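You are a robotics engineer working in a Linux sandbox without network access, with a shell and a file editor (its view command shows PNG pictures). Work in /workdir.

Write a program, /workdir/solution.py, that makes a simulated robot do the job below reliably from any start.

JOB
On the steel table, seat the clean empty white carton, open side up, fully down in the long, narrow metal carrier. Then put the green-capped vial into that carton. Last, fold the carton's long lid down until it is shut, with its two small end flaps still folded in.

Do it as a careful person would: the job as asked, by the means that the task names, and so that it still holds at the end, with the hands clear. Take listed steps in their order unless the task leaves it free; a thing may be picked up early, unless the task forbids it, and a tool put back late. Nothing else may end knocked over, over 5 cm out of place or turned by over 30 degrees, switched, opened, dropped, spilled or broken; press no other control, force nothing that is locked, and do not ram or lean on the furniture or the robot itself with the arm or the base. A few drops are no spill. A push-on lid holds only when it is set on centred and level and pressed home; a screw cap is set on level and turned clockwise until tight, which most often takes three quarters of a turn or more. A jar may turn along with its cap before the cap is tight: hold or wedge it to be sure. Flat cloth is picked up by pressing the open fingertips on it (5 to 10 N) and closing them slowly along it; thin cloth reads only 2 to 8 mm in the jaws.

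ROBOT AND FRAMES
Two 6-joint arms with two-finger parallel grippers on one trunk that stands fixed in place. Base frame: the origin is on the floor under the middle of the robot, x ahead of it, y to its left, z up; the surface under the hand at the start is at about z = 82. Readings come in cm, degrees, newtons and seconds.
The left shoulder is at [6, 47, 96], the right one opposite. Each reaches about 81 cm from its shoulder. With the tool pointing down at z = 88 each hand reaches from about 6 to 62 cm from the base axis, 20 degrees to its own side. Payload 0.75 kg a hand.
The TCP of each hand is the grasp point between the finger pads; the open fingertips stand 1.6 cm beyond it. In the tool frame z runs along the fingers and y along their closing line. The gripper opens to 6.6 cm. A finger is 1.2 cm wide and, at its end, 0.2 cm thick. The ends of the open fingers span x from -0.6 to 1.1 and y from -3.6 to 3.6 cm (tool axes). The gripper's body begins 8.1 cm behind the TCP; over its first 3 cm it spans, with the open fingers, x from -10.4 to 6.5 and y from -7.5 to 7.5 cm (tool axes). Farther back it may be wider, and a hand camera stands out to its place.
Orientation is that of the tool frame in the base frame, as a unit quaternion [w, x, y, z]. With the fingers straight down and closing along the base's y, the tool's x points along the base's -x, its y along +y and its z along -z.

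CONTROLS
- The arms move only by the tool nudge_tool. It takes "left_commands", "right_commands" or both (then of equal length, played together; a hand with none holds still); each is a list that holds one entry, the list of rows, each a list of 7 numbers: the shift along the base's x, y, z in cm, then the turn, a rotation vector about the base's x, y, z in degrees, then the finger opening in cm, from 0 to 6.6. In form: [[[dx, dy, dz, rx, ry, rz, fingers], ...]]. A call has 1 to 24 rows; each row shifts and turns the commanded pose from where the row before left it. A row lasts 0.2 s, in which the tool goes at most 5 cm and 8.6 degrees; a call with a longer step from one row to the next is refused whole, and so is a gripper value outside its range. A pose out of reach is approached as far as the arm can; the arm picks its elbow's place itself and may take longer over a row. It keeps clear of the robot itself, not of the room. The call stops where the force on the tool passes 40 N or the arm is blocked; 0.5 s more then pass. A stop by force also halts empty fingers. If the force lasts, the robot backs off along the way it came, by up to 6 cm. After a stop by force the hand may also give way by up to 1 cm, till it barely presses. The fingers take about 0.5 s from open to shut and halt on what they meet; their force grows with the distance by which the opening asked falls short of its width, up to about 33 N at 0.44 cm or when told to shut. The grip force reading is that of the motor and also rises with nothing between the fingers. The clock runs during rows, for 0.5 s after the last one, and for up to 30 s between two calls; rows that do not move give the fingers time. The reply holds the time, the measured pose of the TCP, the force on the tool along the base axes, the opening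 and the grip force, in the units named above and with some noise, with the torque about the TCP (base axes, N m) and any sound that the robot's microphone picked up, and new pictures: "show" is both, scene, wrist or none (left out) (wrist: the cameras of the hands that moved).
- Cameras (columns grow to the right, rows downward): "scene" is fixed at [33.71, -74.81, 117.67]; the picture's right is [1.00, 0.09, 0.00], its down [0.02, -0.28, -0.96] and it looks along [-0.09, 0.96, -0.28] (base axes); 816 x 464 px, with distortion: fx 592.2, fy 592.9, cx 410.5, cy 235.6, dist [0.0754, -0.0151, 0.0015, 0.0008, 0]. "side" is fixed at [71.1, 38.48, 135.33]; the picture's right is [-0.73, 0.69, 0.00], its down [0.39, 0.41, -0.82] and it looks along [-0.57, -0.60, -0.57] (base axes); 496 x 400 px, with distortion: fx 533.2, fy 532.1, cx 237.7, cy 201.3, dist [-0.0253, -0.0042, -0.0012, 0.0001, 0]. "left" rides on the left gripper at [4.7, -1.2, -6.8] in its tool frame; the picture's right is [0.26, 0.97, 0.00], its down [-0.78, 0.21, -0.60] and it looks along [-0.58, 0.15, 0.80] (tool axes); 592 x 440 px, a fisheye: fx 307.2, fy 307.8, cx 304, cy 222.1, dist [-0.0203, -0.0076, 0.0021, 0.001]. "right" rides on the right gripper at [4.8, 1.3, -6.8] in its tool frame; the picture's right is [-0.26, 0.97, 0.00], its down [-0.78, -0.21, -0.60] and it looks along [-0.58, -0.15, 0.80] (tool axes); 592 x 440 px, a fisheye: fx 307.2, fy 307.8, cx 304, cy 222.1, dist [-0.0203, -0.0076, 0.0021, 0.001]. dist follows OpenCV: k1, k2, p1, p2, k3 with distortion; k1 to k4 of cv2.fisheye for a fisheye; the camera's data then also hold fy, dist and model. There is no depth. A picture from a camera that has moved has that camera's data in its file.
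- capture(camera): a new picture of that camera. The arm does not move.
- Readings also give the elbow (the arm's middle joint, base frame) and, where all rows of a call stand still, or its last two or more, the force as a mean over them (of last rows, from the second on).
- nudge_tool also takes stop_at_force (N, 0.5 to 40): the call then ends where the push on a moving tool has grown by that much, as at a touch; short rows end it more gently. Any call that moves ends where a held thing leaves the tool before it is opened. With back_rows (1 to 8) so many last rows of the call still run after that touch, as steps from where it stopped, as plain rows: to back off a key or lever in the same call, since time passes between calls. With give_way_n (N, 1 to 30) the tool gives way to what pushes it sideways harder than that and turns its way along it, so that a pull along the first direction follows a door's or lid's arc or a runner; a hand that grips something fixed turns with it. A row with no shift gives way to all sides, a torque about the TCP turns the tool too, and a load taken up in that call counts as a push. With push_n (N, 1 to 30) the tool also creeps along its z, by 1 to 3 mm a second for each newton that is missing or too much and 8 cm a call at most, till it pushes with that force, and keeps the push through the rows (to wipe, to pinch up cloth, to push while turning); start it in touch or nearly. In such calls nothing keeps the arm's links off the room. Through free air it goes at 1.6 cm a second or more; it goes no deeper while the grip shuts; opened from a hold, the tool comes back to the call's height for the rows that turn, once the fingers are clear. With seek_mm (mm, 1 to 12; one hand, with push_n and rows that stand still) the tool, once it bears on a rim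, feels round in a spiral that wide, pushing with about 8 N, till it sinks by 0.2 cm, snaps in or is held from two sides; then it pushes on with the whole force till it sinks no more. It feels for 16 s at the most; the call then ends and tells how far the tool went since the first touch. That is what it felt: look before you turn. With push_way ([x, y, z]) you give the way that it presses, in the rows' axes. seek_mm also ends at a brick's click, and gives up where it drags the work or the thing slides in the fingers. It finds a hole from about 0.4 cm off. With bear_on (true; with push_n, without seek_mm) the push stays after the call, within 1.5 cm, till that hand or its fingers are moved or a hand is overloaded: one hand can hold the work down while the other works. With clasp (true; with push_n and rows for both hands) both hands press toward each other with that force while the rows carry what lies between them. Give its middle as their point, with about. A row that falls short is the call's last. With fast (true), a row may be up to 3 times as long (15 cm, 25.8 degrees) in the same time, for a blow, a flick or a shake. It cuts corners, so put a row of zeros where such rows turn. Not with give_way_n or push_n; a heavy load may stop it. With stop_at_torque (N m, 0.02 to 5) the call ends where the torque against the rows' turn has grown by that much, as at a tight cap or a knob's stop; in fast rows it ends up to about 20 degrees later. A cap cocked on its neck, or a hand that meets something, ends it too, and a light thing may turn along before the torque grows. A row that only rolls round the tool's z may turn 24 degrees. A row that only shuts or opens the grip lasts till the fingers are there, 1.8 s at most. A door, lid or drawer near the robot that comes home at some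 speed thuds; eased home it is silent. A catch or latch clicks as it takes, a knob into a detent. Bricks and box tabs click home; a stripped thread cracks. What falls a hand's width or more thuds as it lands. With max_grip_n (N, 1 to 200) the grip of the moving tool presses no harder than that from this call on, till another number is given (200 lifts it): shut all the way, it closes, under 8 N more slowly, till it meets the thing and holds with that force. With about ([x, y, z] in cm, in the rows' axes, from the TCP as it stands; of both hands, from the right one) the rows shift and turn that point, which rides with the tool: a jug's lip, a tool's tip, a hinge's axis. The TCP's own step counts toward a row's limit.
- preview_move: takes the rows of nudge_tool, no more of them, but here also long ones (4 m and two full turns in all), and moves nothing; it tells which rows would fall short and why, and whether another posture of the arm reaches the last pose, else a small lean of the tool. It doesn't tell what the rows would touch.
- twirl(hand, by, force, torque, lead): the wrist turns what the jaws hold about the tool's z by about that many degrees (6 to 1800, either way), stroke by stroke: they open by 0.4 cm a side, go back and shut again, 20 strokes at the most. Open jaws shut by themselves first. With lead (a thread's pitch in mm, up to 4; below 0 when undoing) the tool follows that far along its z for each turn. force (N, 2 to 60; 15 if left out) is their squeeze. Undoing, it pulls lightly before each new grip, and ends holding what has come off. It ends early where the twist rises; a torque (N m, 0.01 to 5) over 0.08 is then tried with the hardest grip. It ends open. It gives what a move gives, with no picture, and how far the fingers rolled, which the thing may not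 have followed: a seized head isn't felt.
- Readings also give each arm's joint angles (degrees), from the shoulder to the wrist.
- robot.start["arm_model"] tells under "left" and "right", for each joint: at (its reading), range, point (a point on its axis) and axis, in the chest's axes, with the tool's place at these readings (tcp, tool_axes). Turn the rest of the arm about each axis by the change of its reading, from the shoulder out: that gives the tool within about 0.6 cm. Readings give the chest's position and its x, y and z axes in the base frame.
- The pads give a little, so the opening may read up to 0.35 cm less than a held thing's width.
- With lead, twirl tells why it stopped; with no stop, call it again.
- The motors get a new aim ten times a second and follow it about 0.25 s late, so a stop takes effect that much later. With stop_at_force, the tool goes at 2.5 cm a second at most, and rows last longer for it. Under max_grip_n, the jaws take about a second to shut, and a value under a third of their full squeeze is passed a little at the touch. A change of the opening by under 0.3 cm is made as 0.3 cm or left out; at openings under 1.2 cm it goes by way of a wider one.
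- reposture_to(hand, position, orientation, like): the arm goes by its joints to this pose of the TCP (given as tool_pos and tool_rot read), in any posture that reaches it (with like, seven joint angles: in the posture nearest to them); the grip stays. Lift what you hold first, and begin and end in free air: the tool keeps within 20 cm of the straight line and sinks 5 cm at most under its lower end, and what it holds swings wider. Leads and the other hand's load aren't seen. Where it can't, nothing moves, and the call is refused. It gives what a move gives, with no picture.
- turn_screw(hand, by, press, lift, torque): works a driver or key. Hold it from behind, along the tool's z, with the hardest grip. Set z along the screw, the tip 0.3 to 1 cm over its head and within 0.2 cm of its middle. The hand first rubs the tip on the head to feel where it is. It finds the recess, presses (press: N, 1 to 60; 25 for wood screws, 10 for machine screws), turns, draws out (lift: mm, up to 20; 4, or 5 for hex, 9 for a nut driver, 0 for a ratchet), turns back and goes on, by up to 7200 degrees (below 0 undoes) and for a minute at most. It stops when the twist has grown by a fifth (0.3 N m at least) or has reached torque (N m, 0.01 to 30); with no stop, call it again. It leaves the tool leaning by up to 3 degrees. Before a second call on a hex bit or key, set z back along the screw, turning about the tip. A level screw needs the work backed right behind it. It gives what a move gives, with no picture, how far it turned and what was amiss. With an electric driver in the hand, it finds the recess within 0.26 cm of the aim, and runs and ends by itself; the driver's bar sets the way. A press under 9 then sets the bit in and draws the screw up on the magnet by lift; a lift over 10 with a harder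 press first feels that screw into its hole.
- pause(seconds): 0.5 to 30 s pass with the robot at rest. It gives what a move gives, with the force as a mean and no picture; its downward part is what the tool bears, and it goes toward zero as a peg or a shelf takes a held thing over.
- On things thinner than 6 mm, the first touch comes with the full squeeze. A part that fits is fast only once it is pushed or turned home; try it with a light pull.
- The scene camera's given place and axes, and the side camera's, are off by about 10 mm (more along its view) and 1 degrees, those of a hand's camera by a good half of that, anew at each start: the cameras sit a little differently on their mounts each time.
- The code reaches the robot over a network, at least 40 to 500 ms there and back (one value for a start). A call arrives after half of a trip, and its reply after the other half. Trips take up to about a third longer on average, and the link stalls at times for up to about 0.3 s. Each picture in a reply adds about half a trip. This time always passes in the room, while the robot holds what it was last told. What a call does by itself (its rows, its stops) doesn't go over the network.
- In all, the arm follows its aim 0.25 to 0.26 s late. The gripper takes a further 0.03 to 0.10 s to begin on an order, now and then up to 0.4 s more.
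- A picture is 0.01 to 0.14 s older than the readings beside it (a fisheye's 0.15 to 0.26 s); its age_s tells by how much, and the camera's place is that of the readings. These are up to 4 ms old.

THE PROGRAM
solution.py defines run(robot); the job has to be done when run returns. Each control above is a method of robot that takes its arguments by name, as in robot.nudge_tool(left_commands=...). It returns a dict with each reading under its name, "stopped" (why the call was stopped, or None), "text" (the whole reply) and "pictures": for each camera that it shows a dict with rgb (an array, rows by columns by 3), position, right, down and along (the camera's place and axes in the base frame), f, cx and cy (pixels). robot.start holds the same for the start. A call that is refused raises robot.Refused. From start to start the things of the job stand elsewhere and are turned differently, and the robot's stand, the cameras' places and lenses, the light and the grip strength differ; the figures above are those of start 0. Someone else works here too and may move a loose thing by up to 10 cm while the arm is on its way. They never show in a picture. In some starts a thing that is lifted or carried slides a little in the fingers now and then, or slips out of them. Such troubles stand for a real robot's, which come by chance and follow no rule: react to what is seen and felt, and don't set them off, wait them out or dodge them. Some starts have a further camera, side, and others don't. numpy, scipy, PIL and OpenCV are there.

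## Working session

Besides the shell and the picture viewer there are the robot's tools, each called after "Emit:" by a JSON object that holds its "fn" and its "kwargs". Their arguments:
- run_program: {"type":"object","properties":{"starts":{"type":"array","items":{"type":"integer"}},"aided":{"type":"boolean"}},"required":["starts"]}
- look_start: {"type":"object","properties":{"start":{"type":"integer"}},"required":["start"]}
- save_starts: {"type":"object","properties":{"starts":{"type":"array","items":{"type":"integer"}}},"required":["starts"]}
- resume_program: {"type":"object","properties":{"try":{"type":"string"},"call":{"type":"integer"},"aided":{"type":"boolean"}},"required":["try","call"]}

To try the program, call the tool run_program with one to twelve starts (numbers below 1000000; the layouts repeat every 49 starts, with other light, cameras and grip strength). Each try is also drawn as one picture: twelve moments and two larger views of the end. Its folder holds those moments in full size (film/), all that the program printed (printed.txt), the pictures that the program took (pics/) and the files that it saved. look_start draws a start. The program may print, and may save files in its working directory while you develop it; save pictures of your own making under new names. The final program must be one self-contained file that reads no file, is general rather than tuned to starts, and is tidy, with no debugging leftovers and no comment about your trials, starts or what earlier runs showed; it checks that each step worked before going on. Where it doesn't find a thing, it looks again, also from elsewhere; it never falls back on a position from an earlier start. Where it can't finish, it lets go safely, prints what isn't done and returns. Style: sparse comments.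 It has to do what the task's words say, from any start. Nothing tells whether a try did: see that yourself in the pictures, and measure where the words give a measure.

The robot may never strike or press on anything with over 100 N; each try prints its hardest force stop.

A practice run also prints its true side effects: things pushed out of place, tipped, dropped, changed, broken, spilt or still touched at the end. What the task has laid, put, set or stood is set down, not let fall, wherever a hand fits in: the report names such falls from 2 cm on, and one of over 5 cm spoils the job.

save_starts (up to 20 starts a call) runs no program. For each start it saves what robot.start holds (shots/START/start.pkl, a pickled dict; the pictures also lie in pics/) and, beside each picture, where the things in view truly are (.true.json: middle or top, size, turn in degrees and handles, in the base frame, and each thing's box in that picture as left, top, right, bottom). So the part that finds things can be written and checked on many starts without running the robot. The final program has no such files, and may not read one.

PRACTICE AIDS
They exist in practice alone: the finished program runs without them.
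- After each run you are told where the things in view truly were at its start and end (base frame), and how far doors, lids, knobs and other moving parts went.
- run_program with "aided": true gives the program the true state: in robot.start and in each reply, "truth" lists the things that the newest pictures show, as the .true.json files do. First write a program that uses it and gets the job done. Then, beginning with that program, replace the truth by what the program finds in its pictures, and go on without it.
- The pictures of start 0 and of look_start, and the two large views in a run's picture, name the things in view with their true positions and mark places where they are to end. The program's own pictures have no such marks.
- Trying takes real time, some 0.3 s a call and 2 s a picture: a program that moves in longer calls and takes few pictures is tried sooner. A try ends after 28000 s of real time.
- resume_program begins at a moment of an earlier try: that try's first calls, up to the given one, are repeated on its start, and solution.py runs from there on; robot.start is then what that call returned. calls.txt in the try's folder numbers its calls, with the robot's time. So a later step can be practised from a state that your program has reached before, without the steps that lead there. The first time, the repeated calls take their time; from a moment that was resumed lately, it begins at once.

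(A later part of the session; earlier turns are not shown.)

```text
truly, parts that move: carton lid turns from 0 (shut) to 165 (open) degrees: 130.3 at the start, 130.3 to 130.3 on the way, 130.3 at the end; front dust flap turns from 0 (shut) to 150 (open) degrees: -0 at the start, -0 to -0 on the way, -0 at the end; rear dust flap turns from 0 (shut) to 150 (open) degrees: -0 at the start, -0 to -0 on the way, -0 at the end; front dust flap turns from 0 (shut) to 150 (open) degrees: 112 at the start, 112 to 112 on the way, 112 at the end; carton lid turns from 0 (shut) to 165 (open) degrees: 125 at the start, 125 to 125 on the way, 125 at the end; tool drawer slides from 0 (shut) to 300 (open) mm: 0 at the start, 0 to 0 on the way, 0 at the end; front dust flap turns from 0 (shut) to 150 (open) degrees: 112 at the start, 112 to 112 on the way, 112 at the end; sample box lid turns from 0 (shut) to 115 (open) degrees: -0 at the start, -0 to -0 on the way, -0 at the end
The carton is seated, holds the vial and is shut.

start 290461: the program ran to its end; ended at 276 s after 147 calls; force stops 0; side effects: none; picture: runs/039_start290461/film.png
truly, at the start (base frame, cm): empty carton middle [38.4, 16.1, 84.0], turned -142.0 degrees; carton carrier top [42.2, -2.1, 82.4], turned 98.0 degrees; green-capped vial middle [36.6, -23.8, 83.7], turned -90.0 degrees; empty carton top [38.4, 16.1, 82.2], turned -142.0 degrees; carton lid middle [36.0, 14.2, 87.6], turned to 130.3 degrees (shut 0.0, open 165.0); flip-off cap middle [36.6, -23.8, 85.6], turned -90.0 degrees; front dust flap middle [35.6, 19.6, 86.1], turned to -0.0 degrees (shut 0.0, open 150.0); carton carrier middle [42.2, -2.1, 83.8], turned 98.0 degrees; rear dust flap middle [41.1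, 12.5, 86.1], turned to -0.0 degrees (shut 0.0, open 150.0); sample box lid middle [58.4, 35.0, 86.8], turned to -0.0 degrees (shut 0.0, open 115.0); front dust flap middle [53.2, 46.1, 87.3], turned to 112.0 degrees (shut 0.0, open 150.0); front dust flap middle [52.2, 12.0, 87.3], turned to 112.0 degrees (shut 0.0, open 150.0); lidded sample box middle [58.6, 35.0, 84.3], turned -94.0 degrees; carton lid middle [59.6, 43.2, 87.7], turned to 125.0 degrees (shut 0.0, open 165.0); packed vial middle [54.2, 13.0, 84.1], turned 153.0 degrees; packed vial middle [56.3, 13.2, 84.1], turned 81.0 degrees
truly, at the end (base frame, cm): empty carton middle [42.5, -2.1, 84.4], turned -83.0 degrees; carton carrier top [42.2, -2.1, 82.4], turned 98.0 degrees; green-capped vial middle [42.2, -2.0, 84.3], turned -26.0 degrees; empty carton top [42.5, -2.1, 82.6], turned -83.0 degrees; carton lid middle [42.5, -2.1, 86.6], turned to -0.0 degrees (shut 0.0, open 165.0); front dust flap middle [53.2, 46.1, 87.3], turned to 112.0 degrees (shut 0.0, open 150.0); sample box lid middle [58.4, 35.0, 86.8], turned to -0.0 degrees (shut 0.0, open 115.0); carton lid middle [59.6, 43.2, 87.7], turned to 125.0 degrees (shut 0.0, open 165.0); start button middle [50.7, -60.5, 88.2], slid to -0.0 (shut 0.0, open 0.4); kitchen scale tare button middle [37.4, 69.5, 87.9], slid to -0.0 (shut 0.0, open 0.2); lidded sample box middle [58.6, 35.0, 84.3], turned -94.0 degrees; oil-stained carton middle [59.6, 46.2, 84.0], turned -90.0 degrees; vial rack middle [59.6, -37.5, 82.9], turned -90.0 degrees; front dust flap middle [52.2, 12.0, 87.3], turned to 112.0 degrees (shut 0.0, open 150.0); carton drawer middle [33.7, 21.4, 70.0], slid to 0.0 (shut 0.0, open 30.0); reject tray middle [59.6, -48.5, 84.2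], turned -93.0 degrees
truly, parts that move: carton lid turns from 0 (shut) to 165 (open) degrees: 130.3 at the start, 130.3 to 130.3 on the way, 130.3 at the end; front dust flap turns from 0 (shut) to 150 (open) degrees: -0 at the start, -0 to -0 on the way, -0 at the end; rear dust flap turns from 0 (shut) to 150 (open) degrees: -0 at the start, -0 to -0 on the way, -0 at the end; sample box lid turns from 0 (shut) to 115 (open) degrees: -0 at the start, -0 to -0 on the way, -0 at the end; front dust flap turns from 0 (shut) to 150 (open) degrees: 112 at the start, 112 to 112 on the way, 112 at the end; front dust flap turns from 0 (shut) to 150 (open) degrees: 112 at the start, 112 to 112 on the way, 112 at the end; carton lid turns from 0 (shut) to 165 (open) degrees: 125 at the start, 125 to 125 on the way, 125 at the end; carton lid turns from 0 (shut) to 165 (open) degrees: 125 at the start, 125 to 125 on the way, 125 at the end
The carton is seated, holds the vial and is shut.

start 165708: the program ran to its end; ended at 239 s after 164 calls; force stops 0; side effects: none; picture: runs/039_start165708/film.png
truly, at the start (base frame, cm): empty carton middle [37.2, 5.7, 84.0], turned -125.0 degrees; carton carrier top [30.5, -9.0, 82.4], turned 102.0 degrees; green-capped vial middle [24.9, -18.8, 83.7], turned -90.0 degrees; empty carton top [37.2, 5.7, 82.2], turned -125.0 degrees; carton lid middle [35.4, 3.2, 87.6], turned to 130.3 degrees (shut 0.0, open 165.0); flip-off cap middle [24.9, -18.8, 85.6], turned -90.0 degrees; front dust flap middle [33.5, 8.3, 86.1], turned to -0.0 degrees (shut 0.0, open 150.0); carton carrier middle [30.5, -9.0, 83.8], turned 102.0 degrees; front dust flap middle [40.5, 17.0, 87.3], turned to 112.0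 degrees (shut 0.0, open 150.0); rear dust flap middle [40.8, 3.1, 86.1], turned to -0.0 degrees (shut 0.0, open 150.0); transparent box middle [48.4, -18.0, 84.7], turned -88.0 degrees; carton lid middle [47.1, 14.5, 87.7], turned to 125.0 degrees (shut 0.0, open 165.0); packed vial middle [42.7, 16.3, 84.1], turned -75.0 degrees; packed vial middle [42.5, 18.0, 84.1], turned 153.0 degrees; packed vial middle [44.8, 16.5, 84.1], turned -37.0 degrees; packed vial middle [44.6, 18.2, 84.1], turned 81.0 degrees
truly, at the end (base frame, cm): empty carton middle [30.7, -9.0, 84.4], turned 101.0 degrees; carton carrier top [30.4, -9.0, 82.4], turned 101.0 degrees; green-capped vial middle [30.5, -8.9, 84.3], turned -51.0 degrees; empty carton top [30.7, -9.0, 82.6], turned 101.0 degrees; carton lid middle [30.7, -9.0, 86.6], turned to -0.0 degrees (shut 0.0, open 165.0); lidded sample box middle [46.9, 40.0, 84.3], turned -94.0 degrees; front dust flap middle [40.5, 17.0, 87.3], turned to 112.0 degrees (shut 0.0, open 150.0); reject tray middle [47.9, -43.5, 84.2], turned -93.0 degrees; vial rack middle [47.9, -32.5, 82.9], turned -90.0 degrees; capless vial middle [48.9, -44.8, 84.1], turned -40.0 degrees; capless vial middle [50.9, -41.8, 84.1], turned -90.0 degrees; packed vial middle [42.5, 18.0, 84.1], turned 153.0 degrees; packed vial middle [44.6, 18.2, 84.1], turned 81.0 degrees; start button middle [50.7, -55.5, 88.2], slid to -0.0 (shut 0.0, open 0.4); packed vial middle [42.7, 16.3, 84.1], turned -75.0 degrees; rear dust flap middle [26.3, -9.8, 86.5], turned to -0.0 degrees (shut 0.0, open 150.0)
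truly, parts that move: carton lid turns from 0 (shut) to 165 (open) degrees: 130.3 at the start, 130.3 to 130.3 on the way, 130.3 at the end; front dust flap turns from 0 (shut) to 150 (open) degrees: -0 at the start, -0 to -0 on the way, -0 at the end; front dust flap turns from 0 (shut) to 150 (open) degrees: 112 at the start, 112 to 112 on the way, 112 at the end; rear dust flap turns from 0 (shut) to 150 (open) degrees: -0 at the start, -0 to -0 on the way, -0 at the end; carton lid turns from 0 (shut) to 165 (open) degrees: 125 at the start, 125 to 125 on the way, 125 at the end; sample box lid turns from 0 (shut) to 115 (open) degrees: -0 at the start, -0 to -0 on the way, -0 at the end; carton lid turns from 0 (shut) to 165 (open) degrees: 125 at the start, 125 to 125 on the way, 125 at the end; front dust flap turns from 0 (shut) to 150 (open) degrees: 112 at the start, 112 to 112 on the way, 112 at the end
The carton is seated, holds the vial and is shut.

start 934078: the program ran to its end; ended at 244 s after 172 calls; force stops 0; side effects: none; picture: runs/039_start934078/film.png
truly, at the start (base frame, cm): empty carton middle [34.3, 11.6, 84.0], turned 0.0 degrees; carton carrier top [48.5, 8.2, 82.4], turned -8.0 degrees; green-capped vial middle [37.9, -18.8, 83.7], turned -90.0 degrees; empty carton top [34.3, 11.6, 82.2], turned 0.0 degrees; carton lid middle [37.4, 11.6, 87.6], turned to 130.3 degrees (shut 0.0, open 165.0); rear dust flap middle [34.3, 16.1, 86.1], turned to -0.0 degrees (shut 0.0, open 150.0); flip-off cap middle [37.9, -18.8, 85.6], turned -90.0 degrees; front dust flap middle [34.4, 7.1, 86.1], turned to -0.0 degrees (shut 0.0, open 150.0); front dust flap middle [53.5, 17.0, 87.3], turned to 112.0 degrees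 (shut 0.0, open 150.0); packed vial middle [55.5, 18.0, 84.1], turned 153.0 degrees; packed vial middle [55.7, 16.3, 84.1], turned -75.0 degrees; carton carrier middle [48.5, 8.2, 83.8], turned -8.0 degrees; packed vial middle [57.6, 18.2, 84.1], turned 81.0 degrees; carton lid middle [60.1, 14.5, 87.7], turned to 125.0 degrees (shut 0.0, open 165.0); packed vial middle [57.8, 16.5, 84.1], turned -37.0 degrees; packed vial middle [59.8, 18.3, 84.1], turned 39.0 degrees
truly, at the end (base frame, cm): empty carton middle [48.4, 8.4, 84.4], turned -9.0 degrees; carton carrier top [48.5, 8.3, 82.4], turned -8.0 degrees; green-capped vial middle [48.8, 8.5, 84.3], turned -29.0 degrees; empty carton top [48.4, 8.4, 82.6], turned -9.0 degrees; carton lid middle [48.4, 8.4, 86.6], turned to -0.0 degrees (shut 0.0, open 165.0); start button middle [50.7, -55.5, 88.2], slid to -0.0 (shut 0.0, open 0.4); front dust flap middle [54.5, 51.1, 87.3], turned to 112.0 degrees (shut 0.0, open 150.0); sample box lid middle [59.7, 40.0, 86.8], turned to -0.0 degrees (shut 0.0, open 115.0); front dust flap middle [53.5, 17.0, 87.3], turned to 112.0 degrees (shut 0.0, open 150.0); rear dust flap middle [49.1, 12.8, 86.5], turned to -0.0 degrees (shut 0.0, open 150.0); carton drawer middle [33.7, 26.4, 70.0], slid to 0.0 (shut 0.0, open 30.0); carton lid middle [60.9, 48.2, 87.7], turned to 125.0 degrees (shut 0.0, open 165.0); lidded sample box middle [59.9, 40.0, 84.3], turned -94.0 degrees; power switch middle [58.7, -55.5, 88.8], turned to 90.0 degrees (shut 0.0, open 90.0); packed vial middle [55.5, 18.0, 84.1], turned 153.0 degrees; reject tray middle [60.9, -43.5, 84.2], turned -93.0 degrees
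truly, parts that move: carton lid turns from 0 (shut) to 165 (open) degrees: 130.3 at the start, 130.3 to 130.3 on the way, 130.3 at the end; rear dust flap turns from 0 (shut) to 150 (open) degrees: -0 at the start, -0 to -0 on the way, -0 at the end; front dust flap turns from 0 (shut) to 150 (open) degrees: -0 at the start, -0 to -0 on the way, -0 at the end; front dust flap turns from 0 (shut) to 150 (open) degrees: 112 at the start, 112 to 112 on the way, 112 at the end; carton lid turns from 0 (shut) to 165 (open) degrees: 125 at the start, 125 to 125 on the way, 125 at the end; sample box lid turns from 0 (shut) to 115 (open) degrees: -0 at the start, -0 to -0 on the way, -0 at the end; carton drawer slides from 0 (shut) to 300 (open) mm: 0 at the start, 0 to 0 on the way, 0 at the end; carton lid turns from 0 (shut) to 165 (open) degrees: 125 at the start, 125 to 125 on the way, 125 at the end
The carton is seated, holds the vial and is shut.

start 917419: the program ran to its end; ended at 238 s after 146 calls; force stops 0; side effects: none; picture: runs/039_start917419/film.png
truly, at the start (base frame, cm): empty carton middle [35.2, 6.8, 84.0], turned 25.0 degrees; carton carrier top [32.6, -3.3, 82.4], turned 88.0 degrees; green-capped vial middle [24.1, -18.8, 83.7], turned -90.0 degrees; empty carton top [35.2, 6.8, 82.2], turned 25.0 degrees; carton lid middle [38.0, 8.1, 87.6], turned to 130.3 degrees (shut 0.0, open 165.0); rear dust flap middle [33.3, 10.9, 86.1], turned to -0.0 degrees (shut 0.0, open 150.0); flip-off cap middle [24.1, -18.8, 85.6], turned -90.0 degrees; front dust flap middle [39.7, 17.0, 87.3], turned to 112.0 degrees (shut 0.0, open 150.0); carton carrier middle [32.6, -3.3, 83.8], turned 88.0 degrees; front dust flap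 middle [37.2, 2.7, 86.1], turned to -0.0 degrees (shut 0.0, open 150.0); transparent box middle [47.6, -18.0, 84.7], turned -88.0 degrees; carton lid middle [46.3, 14.5, 87.7], turned to 125.0 degrees (shut 0.0, open 165.0); packed vial middle [41.9, 16.3, 84.1], turned -75.0 degrees; packed vial middle [41.7, 18.0, 84.1], turned 153.0 degrees; packed vial middle [44.0, 16.5, 84.1], turned -37.0 degrees; packed vial middle [43.8, 18.2, 84.1], turned 81.0 degrees
truly, at the end (base frame, cm): empty carton middle [32.9, -3.3, 84.4], turned -92.0 degrees; carton carrier top [32.9, -3.4, 82.4], turned 88.0 degrees; green-capped vial middle [33.0, -2.9, 84.3], turned -85.0 degrees; empty carton top [32.9, -3.3, 82.6], turned -92.0 degrees; carton lid middle [32.9, -3.3, 86.6], turned to -0.0 degrees (shut 0.0, open 165.0); front dust flap middle [40.7, 51.1, 87.3], turned to 112.0 degrees (shut 0.0, open 150.0); sample box lid middle [45.9, 40.0, 86.8], turned to -0.0 degrees (shut 0.0, open 115.0); carton lid middle [47.1, 48.2, 87.7], turned to 125.0 degrees (shut 0.0, open 165.0); lidded sample box middle [46.1, 40.0, 84.3], turned -94.0 degrees; front dust flap middle [39.7, 17.0, 87.3], turned to 112.0 degrees (shut 0.0, open 150.0); reject tray middle [47.1, -43.5, 84.2], turned -93.0 degrees; capless vial middle [48.1, -44.8, 84.1], turned -40.0 degrees; vial rack middle [47.1, -32.5, 82.9], turned -90.0 degrees; capless vial middle [50.1, -41.8, 84.1], turned -90.0 degrees; oil-stained carton middle [47.1, 51.2, 84.0], turned -90.0 degrees; packed vial middle [41.7, 18.0, 84.1], turned 153.0 degrees
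truly, parts that move: carton lid turns from 0 (shut) to 165 (open) degrees: 130.3 at the start, 130.3 to 130.3 on the way, 130.3 at the end; rear dust flap turns from 0 (shut) to 150 (open) degrees: -0 at the start, -0 to -0 on the way, -0 at the end; front dust flap turns from 0 (shut) to 150 (open) degrees: 112 at the start, 112 to 112 on the way, 112 at the end; front dust flap turns from 0 (shut) to 150 (open) degrees: -0 at the start, -0 to -0 on the way, -0 at the end; carton lid turns from 0 (shut) to 165 (open) degrees: 125 at the start, 125 to 125 on the way, 125 at the end; front dust flap turns from 0 (shut) to 150 (open) degrees: 112 at the start, 112 to 112 on the way, 112 at the end; sample box lid turns from 0 (shut) to 115 (open) degrees: -0 at the start, -0 to -0 on the way, -0 at the end; carton lid turns from 0 (shut) to 165 (open) degrees: 125 at the start, 125 to 125 on the way, 125 at the end
The carton is seated, holds the vial and is shut.

start 301931: the program ran to its end; ended at 234 s after 139 calls; force stops 0; side effects: none; picture: runs/039_start301931/film.png
truly, at the start (base frame, cm): empty carton middle [32.7, 15.1, 84.0], turned -31.0 degrees; carton carrier top [32.5, 3.3, 82.4], turned 87.0 degrees; green-capped vial middle [25.1, -18.8, 83.7], turned -90.0 degrees; empty carton top [32.7, 15.1, 82.2], turned -31.0 degrees; carton lid middle [35.4, 13.5, 87.6], turned to 130.3 degrees (shut 0.0, open 165.0); carton carrier middle [32.5, 3.3, 83.8], turned 87.0 degrees; front dust flap middle [30.4, 11.2, 86.1], turned to -0.0 degrees (shut 0.0, open 150.0); flip-off cap middle [25.1, -18.8, 85.6], turned -90.0 degrees; rear dust flap middle [35.0, 18.9, 86.1], turned to -0.0 degrees (shut 0.0, open 150.0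); front dust flap middle [40.7, 17.0, 87.3], turned to 112.0 degrees (shut 0.0, open 150.0); sample box lid middle [46.9, 40.0, 86.8], turned to -0.0 degrees (shut 0.0, open 115.0); packed vial middle [42.7, 18.0, 84.1], turned 153.0 degrees; carton lid middle [47.3, 14.5, 87.7], turned to 125.0 degrees (shut 0.0, open 165.0); lidded sample box middle [47.1, 40.0, 84.3], turned -94.0 degrees; packed vial middle [44.8, 18.2, 84.1], turned 81.0 degrees; packed vial middle [42.9, 16.3, 84.1], turned -75.0 degrees
truly, at the end (base frame, cm): empty carton middle [32.3, 3.3, 84.4], turned 88.0 degrees; carton carrier top [32.3, 3.3, 82.4], turned 87.0 degrees; green-capped vial middle [32.3, 3.3, 84.3], turned -81.0 degrees; empty carton top [32.3, 3.3, 82.6], turned 88.0 degrees; carton lid middle [32.3, 3.3, 86.6], turned to -0.0 degrees (shut 0.0, open 165.0); front dust flap middle [41.7, 51.1, 87.3], turned to 112.0 degrees (shut 0.0, open 150.0); sample box lid middle [46.9, 40.0, 86.8], turned to -0.0 degrees (shut 0.0, open 115.0); carton lid middle [48.1, 48.2, 87.7], turned to 125.0 degrees (shut 0.0, open 165.0); lidded sample box middle [47.1, 40.0, 84.3], turned -94.0 degrees; reject tray middle [48.1, -43.5, 84.2], turned -93.0 degrees; front dust flap middle [40.7, 17.0, 87.3], turned to 112.0 degrees (shut 0.0, open 150.0); capless vial middle [49.1, -44.8, 84.1], turned -40.0 degrees; vial rack middle [48.1, -32.5, 82.9], turned -90.0 degrees; capless vial middle [51.1, -41.8, 84.1], turned -90.0 degrees; oil-stained carton middle [48.1, 51.2, 84.0], turned -90.0 degrees; packed vial middle [42.7, 18.0, 84.1], turned 153.0 degrees
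truly, parts that move: carton lid turns from 0 (shut) to 165 (open) degrees: 130.3 at the start, 130.3 to 130.3 on the way, 130.3 at the end; front dust flap turns from 0 (shut) to 150 (open) degrees: -0 at the start, -0 to -0 on the way, -0 at the end; rear dust flap turns from 0 (shut) to 150 (open) degrees: -0 at the start, -0 to -0 on the way, -0 at the end; front dust flap turns from 0 (shut) to 150 (open) degrees: 112 at the start, 112 to 112 on the way, 112 at the end; sample box lid turns from 0 (shut) to 115 (open) degrees: -0 at the start, -0 to -0 on the way, -0 at the end; carton lid turns from 0 (shut) to 165 (open) degrees: 125 at the start, 125 to 125 on the way, 125 at the end; front dust flap turns from 0 (shut) to 150 (open) degrees: 112 at the start, 112 to 112 on the way, 112 at the end; carton lid turns from 0 (shut) to 165 (open) degrees: 125 at the start, 125 to 125 on the way, 125 at the end
The carton is seated, holds the vial and is shut.
```

```bash
cd /workdir && for d in runs/039_*; do echo "== $d"; cat $d/printed.txt; done; ls runs/039_start673242/pics | wc -l
```

```text
== runs/039_start165708
The carton is seated, holds the vial and is shut.
== runs/039_start189370
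The carton is seated, holds the vial and is shut.
== runs/039_start231851
The carton is seated, holds the vial and is shut.
== runs/039_start290461
The carton is seated, holds the vial and is shut.
== runs/039_start301931
The carton is seated, holds the vial and is shut.
== runs/039_start495573
The carton is seated, holds the vial and is shut.
== runs/039_start673242
Not done: centring the carton.
== runs/039_start868411
The carton is seated, holds the vial and is shut.
== runs/039_start899824
The carton is seated, holds the vial and is shut.
== runs/039_start916923
The carton is seated, holds the vial and is shut.
== runs/039_start917419
The carton is seated, holds the vial and is shut.
== runs/039_start934078
The carton is seated, holds the vial and is shut.
154
```

View /workdir/runs/039_start673242/film.png

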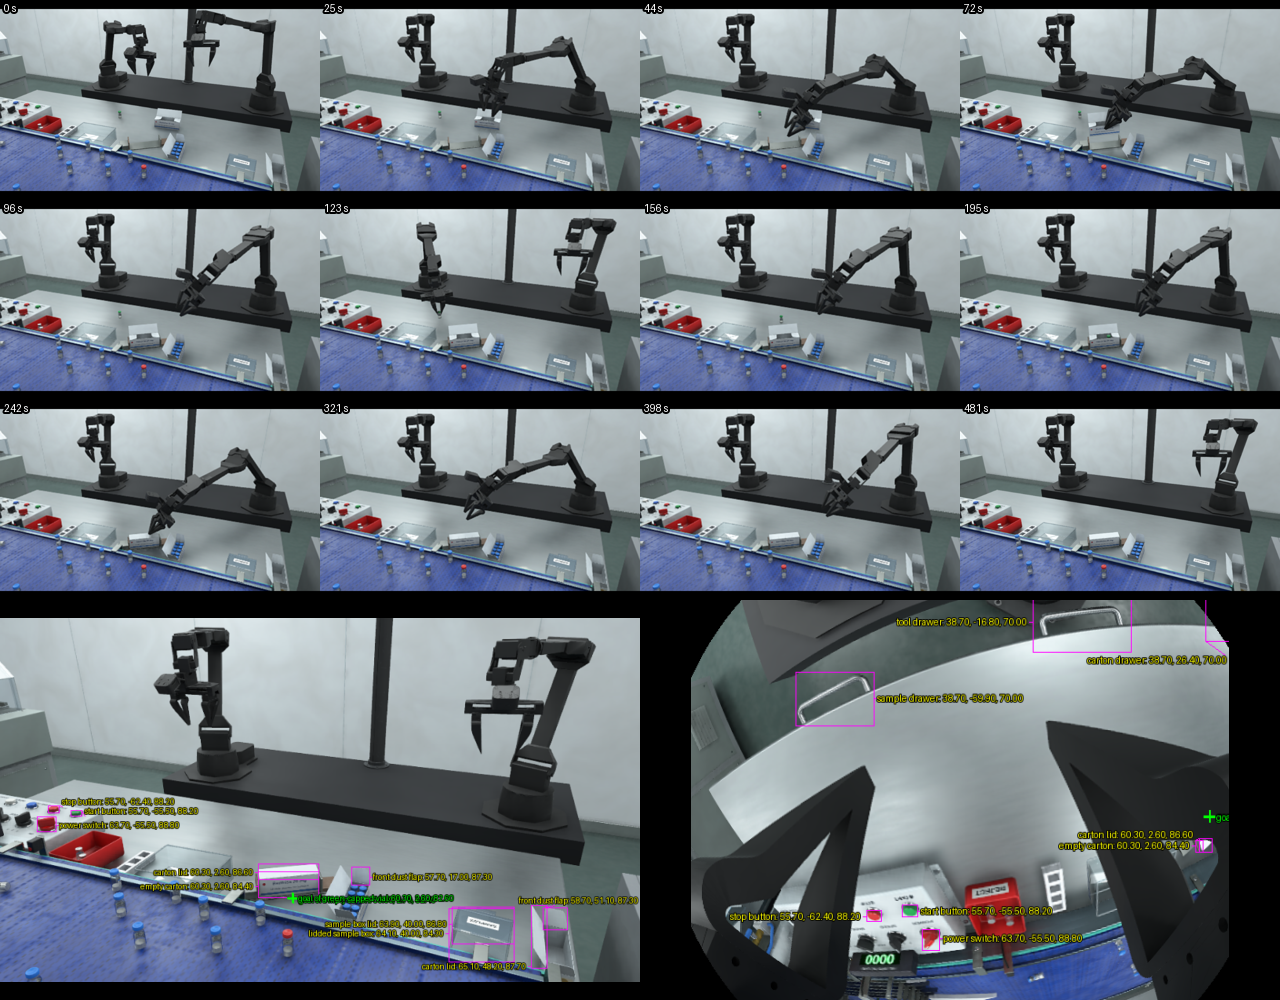

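```bash
cd /workdir && sed -n 1290,1811p solution.py
```

```text
            if T[:3, 0] @ self.carrier[:3, 0] < 0:
                seat = HALF_TURN @ seat
        self.carrier = hand.level(view, T, TABLE)
        self.carton = self.carrier @ seat
        self.check_filled(view)
        if seated or name == "carrier":
            return True
        perched = [flattened(self.carton) @ pose(rx(a), [0, 0, PLATE + abs(a) / 10]) for a in (-16, -8, 0, 8, 16)]
        T = self.find_carton(view, [self.carton] + perched)
        if T is not None:
            self.carton = T
        return T is not None

    def outline(self, name):
        """The points that a view of the thing has to hold."""
        names = ("carrier", "carton") if self.in_carrier() else (name,)
        return np.concatenate([apply(getattr(self, n), self.shape(n).points) for n in names])

    def locate(self, name):
        """Looks closely at the likeliest places of the carton or the carrier till one bears out."""
        last = getattr(self, name)
        elsewhere = (T for views in self.overviews() for T in self.sightings(views, name, TILES)[:2])
        for guess in chain([] if last is None else [last], elsewhere):
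            for _ in range(2):
                setattr(self, name, guess)
                hand, view = self.look_at(self.outline(name), yaw_of(guess) + 90)
                if hand is None:
                    break
                if self.study(hand, view, name):
                    return
                if name == "carton":
                    self.lid, self.roll = LID_OPEN, 0
                guess = next(iter(self.sightings([view], name, round_about(guess))), None)
                if guess is None:
                    break
        setattr(self, name, None)
        raise Trouble("the %s isn't found" % name)

    def sight(self, hand, R, name):
        """Looks at a thing with the hand turned as it will be for the work, which cancels the arm's errors."""
        places = [(abs(lean) / 6 + abs(aside) / 1.5, shifted(vantage(R @ ry(lean), self.outline(name), 1.0), aside * R[:, 1]))
                  for lean, aside in product(range(-30, 31, 5), range(-6, 7, 2)) if (R @ ry(lean))[2, 2] < -0.55]
        _, place = min(places, key=lambda pair: pair[0] + max(1, hand.strain(pair[1])))
        hand.opening = OPEN
        self.use(hand).travel(place)
        view, carton, roll = hand.look(), self.carton, self.roll
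        if not self.study(hand, view, name) or self.roll != roll or apart(self.carton, carton)[1] > 30:
            raise Trouble("the %s is no longer where it was" % name)
        return view

    def refine(self, view, name, half=0.9, least=0.45):
        """Takes the thing's pose from a close view of a part of it."""
        score, T = match(view, self.shape(name), getattr(self, name), half, (-2, 0, 2), self.beside(name), 0.7, 0.25)
        if score < least:
            raise Trouble("the %s is no longer where it was" % name)
        setattr(self, name, T)

    def carrier_marks(self):
        """Where each of the fixed cameras shows the carrier."""
        return [recognise(view, CARRIER, [self.carrier]) for view in self.fixed_views()]

    def carrier_left(self, marks):
        """Whether no fixed camera shows the carrier at its mark, and one shows it elsewhere."""
        left = False
        for view, (score, mark) in zip(self.fixed_views(), marks):
            here, _ = fit([(view, CARRIER)], mark, [0.3] * 3, [0.2] * 3, (2,))
            if here > max(0.45, 0.75 * score):
                return False
            left |= any(there > max(0.55, here + 0.1) and norm(T[:2, 3] - mark[:2, 3]) > 1
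                        for there, T in scan(view, CARRIER, round_about(mark), 5.5))
        return left

    def caps(self, views):
        found = []
        for view in views:
            eye = view.T[:3, 3]
            for cap, height in product(green_caps(view), (CAP_HEIGHT, VIAL_RADIUS)):
                far = (TABLE + height - eye[2]) / cap.ray[2]
                odd = abs(np.log(norm(cap.point - eye) / abs(far)))
                x, y, _ = eye + far * cap.ray
                if far > 0 and odd < 0.35 and 12 < x < 70 and abs(y) < 42:
                    found.append((-odd - 0.1 * (height < 1) - far / 500, on_table(x, y)))
        return [T for _, T in distinct(found, 3)]

    def see_vial(self, hand, view, within):
        """Takes the vial's pose from the nearest cap. A lying vial's frame has x along it."""
        def off(cap):
            return norm(cap.point[:2] - self.vial[:2, 3])
        cap = min((cap for cap in green_caps(view) if -1.5 < cap.point[2] - TABLE < 6.5), key=off, default=None)
        if cap is None or off(cap) > within:
            return False
        middle, yaw = cap.point, yaw_of(self.vial)
        self.lying = lies(cap)
        if self.lying:
            way = body_way(view, cap)
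            middle, yaw = middle + 1.65 * way, yaw + wrap(angle_about(UP, self.vial[:3, 0], way), 180)
        self.vial = on_table(*middle[:2], yaw)
        if within < 5:
            hand.offset = hand.offset + UP * (TABLE + (VIAL_RADIUS if self.lying else CAP_HEIGHT) - cap.point[2])
        return True

    def locate_vial(self):
        last = self.vial
        elsewhere = (T for views in self.overviews() for T in self.caps(views))
        for guess in chain([] if last is None else [last], elsewhere):
            self.vial = guess
            hand, view = self.look_at(apply(guess, VIAL_POINTS), margin=4)
            if hand and self.see_vial(hand, view, 14):
                return view
        self.vial = last
        raise Trouble("the vial isn't found")

    def obstacles(self, *names):
        boxes = {"carton": CARTON_BOXES, "carrier": CARRIER_BOXES, "vial": VIAL_BOXES}
        known = [(getattr(self, name), boxes[name]) for name in names]
        return [(F, FILLED_BOXES) for F in self.filled] + [(T, b) for T, b in known if T is not None]

    def free_spots(self, points, yaws, obstacles):
        """Places on the table among the known things."""
        near = min(T[0, 3] for T in (self.carton, self.carrier, self.vial) if T is not None)
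        for x, y, yaw in product(np.arange(near, near + 17, 3), range(-9, 16, 3), yaws):
            T = on_table(x, y, yaw)
            P = apply(T, points)
            if P[:, 0].min() > near - 2.5 and lack(P, obstacles, 2.0) <= 0:
                yield T


# ---------------------------------------------------------------- the job

@dataclass
class Load:
    """A held thing; grip is the hand's pose in its frame."""
    name: str
    hand: Hand
    grip: np.ndarray
    source: np.ndarray

    @property
    def T(self):
        return self.hand.T @ inv(self.grip)

    @property
    def points(self):
        return CARTON_POINTS if self.name == "carton" else VIAL_POINTS


class Job(Scene):
    def __init__(self, robot):
        super().__init__(robot)
        self.load, self.squeezes = None, 0
        self.sure = self.loaded = self.put_in = False

    def survey(self):
        for hand in self.hands:
            hand.skew, hand.offset = np.eye(3), np.zeros(3)
        try:
            self.locate("carrier")
        except Trouble:
            self.locate("carton")
            self.carrier = flattened(self.carton)
            self.locate("carrier")
        self.locate("carton")
        self.sure = True

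    # -- holding things

    def around(self, name):
        return self.obstacles(*{"carton", "carrier", "vial"} - {name})

    def check_hold(self):
        """Looks at the held thing and notes how it lies in the hand by now; returns the view."""
        load, hand = self.load, self.load.hand
        view, held = hand.look(), hand.gap > 1.0
        if load.name == "carton" and by_lid(load.grip):
            sagged = {a: load.T @ pose(ry(-a), HINGE - ry(-a) @ HINGE) for a in (0, 5, 10, 15, 20)}
            held = any(held_pose(view, carton_shape(self.lid + a), T)[0] > 0.5 for a, T in sagged.items())
        elif load.name == "carton":
            score, T = held_pose(view, self.shape("carton"), load.T)
            far, turn = apart(T, load.T)
            held = score > 0.6 or hand.gap > 0.015
            if held and score < 0.45:
                raise Trouble("the carton hangs askew")
            if held and (far > 0.3 or turn > 3):
                load.grip = inv(T) @ hand.T
        setattr(self, load.name, load.T if held else flattened(load.T))
        if not held:
            self.load = None
            raise Trouble("the %s isn't in the hand" % load.name)
        return view

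    def carry(self, target):
        """Lifts the held thing clear of all on the way and takes it level to over the target."""
        load, hand = self.load, self.load.hand
        points = apply(inv(load.grip), load.points)
        outline = np.concatenate([points, tool_points(0.0)])
        height = TABLE + (CARRY if self.sure else OVER_ALL)
        ends = [raised(T, height - apply(T, points)[:, 2].min()) for T in (hand.T, target @ load.grip)]
        more = max(0, 0.7 + max(lack(apply(T, outline), self.around(load.name), 1.2) for T in hand.level_path(*ends)))
        path = hand.level_path(*(raised(T, more) for T in ends))
        if hand.adrift:
            hand.move(path[0])
            hand.sync()
        hand.move(*path, step=1.5)

    def release(self, opening):
        hand, self.load = self.load.hand, None
        hand.jaws(opening)
        hand.move(backed(hand.T, 3), step=0.7)
        hand.withdraw()
        hand.opening = OPEN

    def set_down(self, target):
        load, hand = self.load, self.load.hand
        self.carry(target)
        self.check_hold()
        hand.move(raised(target @ load.grip, 1.5))
        hand.settle(raised(target @ load.grip, 1.5), 0.2, 2)
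        hand.move(raised(target @ load.grip, -0.1 if by_lid(load.grip) else -0.3), step=0.4)
        setattr(self, load.name, target)
        self.release(hand.gap + 1.6)

    def put_back(self):
        """Sets the held thing down on the free place nearest to where it came from."""
        load = self.load
        with suppress(*MISHAPS):
            self.check_hold()
        if self.load is None:
            return
        if load.name == "carton":
            self.carrier = next(iter(self.sightings(self.fixed_views(), "carrier", TILES)), self.carrier)
        around, source = self.around(load.name), flattened(load.source)
        spots = list(self.free_spots(load.points, yaw_of(source) + np.arange(-60, 61, 30), around))
        if lack(apply(source, load.points), around, 0.5) <= 0:
            spots.append(source)
        places = [(sum(apart(T, source)) / 10, T) for T in spots]
        _, place = best_place(load.hand, Grip(0, load.grip), places, PINCH, around)
        if place is None:
            raise Trouble("there is no free place")
        self.set_down(place)

    def let_go(self):
        """Leaves both hands empty and clear of everything."""
        self.sure, self.setbacks = False, self.setbacks + 1
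        if self.load:
            with suppress(*MISHAPS):
                self.put_back()
        if self.load:
            load, hand = self.load, self.load.hand
            with suppress(*MISHAPS):
                hand.glide(raised(hand.T, TABLE - apply(load.T, load.points)[:, 2].min()), step=0.4, stop_at_force=10)
            setattr(self, load.name, flattened(load.T))
            with suppress(*MISHAPS):
                self.release(hand.gap + 1.6)
        for hand in self.hands:
            if not hand.parked:
                with suppress(*MISHAPS):
                    hand.withdraw()
                hand.opening = OPEN

    # -- the carton

    def check_open(self):
        if self.lid < 95:
            self.lid = LID_OPEN
            raise Trouble("the carton's lid seems to be in the way")

    def plan_carton(self):
        around, later = self.around("carton"), self.obstacles("carrier")
        seats = []
        for end in (0, 180):
            T = self.carrier @ pose(rz(end), PLATE * UP)
            places, obstacles = vial_places(T, False)[:24], later + [(T, CARTON_BOXES)]
            filling = min(grip.cost + best_place(self.hands[1], grip, places, VIAL_FREE, obstacles, 0.3, 1.5)[0]
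                          for grip in vial_grips(False)[::3])
            seats.append((min(plan_fold(self.hands, T, self.lid, later)[0], 30) + min(filling, 10), T))
        easiest = min(cost for cost, _ in seats)

        def at(places):
            return lambda hand, grip: best_place(hand, grip, places, PINCH, around)

        def seat(hand, grip):
            return at([] if by_lid(grip.T) else [(cost - easiest, T) for cost, T in seats])(hand, grip)
        grips = carton_grips() * (self.roll >= 0) + lid_grips(self.lid) * (self.roll <= 0)
        return route(self.hands, grips, at([(cost, self.carton @ T) for cost, T in pinched_poses(self.roll)]), seat,
                     lambda: (at([(0, T)]) for T in self.free_spots(CARTON_POINTS, range(0, 360, 20), around)))

    def pinch(self, hand, grip, lie):
        """Takes the carton, which the fingers bring into the pose lie, and lifts it."""
        self.sight(hand, (self.carton @ lie @ grip)[:3, :3], "carton")
        hand.opening = WIDE_PINCH if self.roll > 0 else PINCH
        over = backed(self.carton @ lie @ grip, 3.2)
        hand.move(raised(over, 3), over)
        self.refine(hand.look(), "carton")
        G = self.carton @ lie @ grip
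        hand.move(backed(G, 2.4), G, step=0.6)
        if not hand.settle(G, 0.15, 2):
            raise Trouble("the fingers didn't get onto the carton")
        hand.jaws(0, max_grip_n=200)
        off = apply(inv(G), hand.T[:3, 3]) * [1, 0, 1]
        self.load, self.roll = Load("carton", hand, shifted(grip, grip[:3, :3] @ off), self.carton), 0
        hand.move(backed(hand.T, 3))
        self.check_hold()

    def insert(self, seat):
        """Lowers the near end past its wall, moves up to that wall and brings the far end down."""
        hand, near = self.load.hand, np.sign(self.load.grip[1, 0])

        def at(shift, height, pitch):
            return seat @ pose(rx(-near * pitch), [0, near * shift, height]) @ self.load.grip
        hand.move(at(-0.6, 5, 7))
        self.check_hold()
        hand.settle(at(-0.6, 5, 7), 0.15, 2)
        hand.move(at(-0.6, 3.2, 7), at(0.45, 3.2, 7), at(0.35, 2, 0), at(0.2, 0.7, 0), step=0.4)
        hand.settle(at(0.15, 0.7, 0), 0.1, 2)
        hand.move(at(0.15, -0.35, 0), step=0.3)
        self.check_hold()
        if (inv(seat) @ self.load.T)[2, 3] > 1.0 or tilt_of(self.load.T) > 8:
            raise Trouble("the carton caught on the carrier")

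    def unseated(self):
        return self.seat_error() > (WITHIN_SQUEEZE if self.loaded else SEATED)

    def seat_carton(self):
        if self.in_carrier():
            self.locate("carton")
            if not self.unseated():
                return
        self.check_open()
        leg, direct = self.plan_carton()
        hand, lie = self.use(leg.hand), inv(self.carton) @ leg.source
        if not direct:
            self.pinch(hand, leg.grip, lie)
            self.set_down(leg.target)
            return self.locate("carton")
        R = (leg.target @ leg.grip)[:3, :3]
        self.sight(hand, R, "carrier")
        end = pose(rz(180 * (self.carrier[:3, 0] @ leg.target[:3, 0] < 0)), PLATE * UP)
        marks = self.carrier_marks()
        if not self.in_carrier():
            over = raised(self.carrier @ end @ leg.grip, 4.5)
            over = raised(over, max(0, 1.2 + lack(apply(over, tool_points(OPEN)), self.around("carrier"), 1.5)))
            hand.move(raised(over, 1.5), over)
            self.refine(hand.look(), "carrier", 1.5)
        carrier, trued = self.carrier, (hand.skew, hand.offset)
        self.pinch(hand, leg.grip, lie)
        self.carrier, (hand.skew, hand.offset) = carrier, trued
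        self.carry(carrier @ end)
        if self.carrier_left(marks):
            raise Trouble("the carrier was moved")
        self.insert(carrier @ end)
        self.carton = self.carrier @ end
        self.release(1.6)
        self.sight(hand, R, "carton")

    # -- the vial

    def plan_vial(self):
        around, places = self.around("vial"), vial_places(self.carton, self.lying)

        def at(T):
            turns = [(0, T @ pose(rz(turn))) for turn in range(0, 360, 180 if self.lying else 15)]
            return lambda hand, grip: best_place(hand, grip, turns, VIAL_OPEN, around)
        return route(self.hands, vial_grips(self.lying), at(self.vial),
                     lambda hand, grip: best_place(hand, grip, places, VIAL_FREE, around, 0.3, 1.5),
                     lambda: (at(T) for T in self.free_spots(VIAL_POINTS, range(0, 180, 30 if self.lying else 180), around)))

    def grasp_vial(self, hand, grip):
        hand.opening, lying = VIAL_OPEN, self.lying
        for height in (5.5, 3.2):
            G = self.vial @ grip
            back = shifted(G, height * (UP - G[:3, 2]) / 2)
            if height > 4:
                hand.travel(raised(back, TABLE + CLEAR + TIP - back[2, 3]))
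            hand.move(back)
            if not self.see_vial(hand, hand.look(), 4) or self.lying != lying:
                raise Trouble("the vial is no longer where it was")
        G = self.vial @ grip
        hand.move(shifted(G, -2.2 * G[:3, 2]), G, step=0.6)
        hand.settle(G, 0.15, 2)
        hand.jaws(0, max_grip_n=12)
        hand.send([], 2)
        if not 1.1 < hand.gap < 1.9:
            hand.jaws(VIAL_OPEN)
            raise Trouble("the vial was missed")
        self.load = Load("vial", hand, grip, self.vial)
        hand.move(raised(hand.T, 3))

    def vial_is_in(self):
        """Looks for the vial, and tells whether it is in the carton."""
        try:
            view = self.locate_vial()
        except Trouble:
            if self.put_in:
                print("The vial was let go inside the carton and isn't to be seen anywhere else.")
                return True
            raise
        if lack(apply(self.vial, VIAL_POINTS), self.obstacles("carton"), 1.5) <= 0:
            return False
        self.refine(view, "carton", 3.0)
        return holds_vial(view, self.carton)

    def load_vial(self):
        self.loaded = self.vial_is_in()
        if self.loaded:
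            return
        self.check_open()
        leg, direct = self.plan_vial()
        hand, self.vial, self.put_in = self.use(leg.hand), leg.source, False
        if not direct:
            self.grasp_vial(hand, leg.grip)
            return self.set_down(leg.target)
        place = inv(self.carton) @ leg.target
        self.sight(hand, (leg.target @ leg.grip)[:3, :3], "carton")
        if self.unseated():
            return
        trued = hand.skew, hand.offset
        self.grasp_vial(hand, leg.grip)
        hand.skew, hand.offset = trued
        self.carry(self.carton @ place)
        self.refine(self.check_hold(), "carton", 1.2)
        G = self.carton @ place @ leg.grip
        over = raised(G, 4.75 - place[2, 3])
        hand.move(over)
        hand.settle(over, 0.1, 3)
        hand.move(G, step=0.5)
        if apart(hand.T, G)[0] > 1.0:
            raise Trouble("the vial caught on the carton")
        self.vial, self.put_in = flattened(self.load.T), hand.gap > 1.0
        self.release(VIAL_FREE)
        view = self.sight(hand, G[:3, :3], "carton")
        self.loaded = holds_vial(view, self.carton)

    # -- the lid

    def squeeze(self, hand, R, along, middle):
        """Stands the lid up between the fingers, so that nothing shoves the carton, and centres the carton."""
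        def at(front, height, gap=OPEN):
            return self.carton @ astride(R, along, self.lid, front, height, gap)
        hand.move(at(-1.5, 4.9), at(-2.0, 4.9), step=0.7)
        self.refine(hand.look(), "carton")
        hand.move(at(-2.4, 4.9), step=0.4)
        hand.settle(at(-2.4, 4.9), 0.15, 2)
        hand.move(at(-2.4, 3), step=0.5)
        if hand.T[2, 3] > at(-2.4, 3.8)[2, 3]:
            raise Trouble("a finger landed on the carton")
        for gap in (6.1, 5.6, 5.15, 4.7):
            hand.opening = gap
            hand.move(at(-2.35 + middle * (6.1 - gap) / 1.4, 3, gap), step=0.25)
        hand.settle(at(-2.35 + middle, 3, 4.7), 0.08, 3)
        hand.jaws(4.1)
        hand.jaws(5.2)
        self.carton = self.carton @ pose(p=[middle, 0, 0])
        hand.move(self.carton @ tip_at(R, [0.3, along, 10]))

    def push_lid(self, hand, R, along):
        def at(angle, off=0.0):
            return self.carton @ lid_push(R, along, angle, off)
        angle = min(105, self.lid + 15)
        start = at(angle, 0.7)
        hand.move(raised(start, max(1.8, hand.T[2, 3] - start[2, 3])))
        hand.jaws(0)
        hand.move(start)
        hand.move(*map(at, range(angle, 14, -10)), step=0.4)
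        hand.move(at(10), at(0), at(0, -0.4), step=0.1)
        self.lid = 0
        hand.move(raised(hand.T, 3))

    def middle_line(self, along):
        """Where the carrier's middle line crosses the carton at this place along it."""
        T = inv(self.carton) @ self.carrier
        return T[0, 3] + (along - T[1, 3]) * T[0, 1] / T[1, 1]

    def fold_lid(self):
        askew = self.lid == 0 and abs(self.middle_line(END) - self.middle_line(0)) > 0.25
        spot = askew * max(-END, END, key=lambda end: abs(self.middle_line(end)))
        _, hand, R, along = plan_fold(self.hands, self.carton, self.lid, self.obstacles("carrier"), spot)
        if hand is None:
            raise Trouble("the lid is out of reach")
        self.sight(hand, self.carton[:3, :3] @ R, "carton")
        error, middle = self.seat_error(), self.middle_line(along) + LID_SHOVE * (self.lid > 0)
        if self.unseated():
            return
        hand.move(self.carton @ over_lid(R, along, self.lid))
        self.refine(hand.look(), "carton")
        if self.lid > 100 or error > CENTRED:
            self.squeeze(hand, R, along, middle)
            self.squeezes += 1
        if self.lid > 0:
            self.push_lid(hand, R, along)
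        hand.withdraw()
        self.sight(hand, self.carton[:3, :3] @ R, "carton")

    # -- the order of things

    def undone(self):
        """The steps that are left, each with what it is for."""
        steps = [(not self.sure, self.survey, "finding the carton and the carrier"),
                 (self.unseated(), self.seat_carton, "seating the carton in the carrier"),
                 (not self.loaded, self.load_vial, "putting the vial into the carton"),
                 (self.lid > 0, self.fold_lid, "shutting the lid"),
                 (self.seat_error() > (CENTRED if self.squeezes < 4 else SEATED), self.fold_lid, "centring the carton")]
        return [(step, purpose) for left, step, purpose in steps if left]


def run(robot):
    job = Job(robot)
    with suppress(*MISHAPS):
        job.get_ready()
    for _ in range(20):
        if not job.undone():
            break
        step, purpose = job.undone()[0]
        try:
            step()
        except (*MISHAPS, robot.Refused) as trouble:
            print("Trouble in %s: %s." % (purpose, trouble))
            job.let_go()
    for hand in job.hands:
        with suppress(*MISHAPS):
            hand.park()
    left = [purpose for _, purpose in job.undone()]
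    print("Not done: %s." % ", ".join(left) if left else "The carton is seated, holds the vial and is shut.")
```

```bash
cd /workdir && sed -n 1,140p solution.py
```

```text
from collections import namedtuple
from contextlib import suppress
from dataclasses import dataclass
from functools import cache, cached_property
from itertools import chain, product

import cv2
import numpy as np
from numpy.linalg import inv, norm
from scipy.spatial.transform import Rotation

TABLE = 82.0
UP = np.array([0.0, 0.0, 1.0])
DOWN = np.diag([-1.0, 1.0, -1.0])
TIP = 1.6
OPEN = 6.6


class Trouble(Exception):
    pass


MISHAPS = (Trouble, ValueError, cv2.error)


def first(pair):
    return pair[0]


# ---------------------------------------------------------------- geometry

def rot(vector):
    return cv2.Rodrigues(np.radians(np.asarray(vector, float)))[0]


def rotvec(R):
    return Rotation.from_matrix(R).as_rotvec(degrees=True)


def rx(a):
    return rot([a, 0, 0])


def ry(a):
    return rot([0, a, 0])


def rz(a):
    return rot([0, 0, a])


def pose(R=np.eye(3), p=(0, 0, 0)):
    T = np.eye(4)
    T[:3, :3], T[:3, 3] = R, p
    return T


HALF_TURN = pose(rz(180))


def shifted(T, by):
    return pose(T[:3, :3], T[:3, 3] + by)


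def raised(T, by):
    return shifted(T, by * UP)


def backed(T, by):
    """The hand's pose raised in the plane of its fingers, so that they slide off what is between them."""
    way = UP - T[2, 1] * T[:3, 1]
    return shifted(T, way * by / way[2])


def apply(T, points):
    return np.asarray(points) @ T[:3, :3].T + T[:3, 3]


def unit(v):
    return np.asarray(v, float) / (norm(v) + 1e-12)


def cross(a, b):
    return np.array([a[1] * b[2] - a[2] * b[1], a[2] * b[0] - a[0] * b[2], a[0] * b[1] - a[1] * b[0]])


def angle_about(axis, u, v):
    return np.degrees(np.arctan2(cross(u, v) @ axis, u @ v - (u @ axis) * (v @ axis)))


def wrap(a, period=360):
    return (a + period / 2) % period - period / 2


def yaw_of(T):
    return np.degrees(np.arctan2(T[1, 0] - T[0, 1], T[0, 0] + T[1, 1]))


def tilt_of(T):
    return np.degrees(np.arccos(np.clip(T[2, 2], -1, 1)))


def levelling(T):
    """The least turn that brings T's z axis upright."""
    return rot(unit(cross(T[:3, 2], UP)) * tilt_of(T))


def on_table(x, y, yaw=0.0):
    return pose(rz(yaw), [x, y, TABLE])


def flattened(T, height=TABLE):
    return pose(rz(yaw_of(T)), [*T[:2, 3], height])


def apart(A, B):
    return norm(A[:3, 3] - B[:3, 3]), norm(rotvec(A[:3, :3] @ B[:3, :3].T))


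def between(A, B, t):
    turn = rotvec(B[:3, :3] @ A[:3, :3].T)
    return pose(rot(turn * t) @ A[:3, :3], A[:3, 3] + t * (B[:3, 3] - A[:3, 3]))


# ---------------------------------------------------------------- arms

JOINTS = [0, 1, 3, 4, 5, 6]
FRICTION = np.array([0.16, 1.1, 0.5, 0.18, 0.28, 0.22])
SAG_BASE = np.array([0, 0.26, -0.12, 0, 0, 0])
SAG_PER_CM = np.array([0, 0.034, 0.0085, 0, 0.04, 0])


class Chain:
    """Kinematics of one arm."""

    def __init__(self, start, side):
        model = start["arm_model"][side]
        self.at = np.array(model["at"])[JOINTS]
        self.limits = np.array(model["range"])[JOINTS]
        self.axes = np.array([unit(model["axis"][j]) for j in JOINTS])
```

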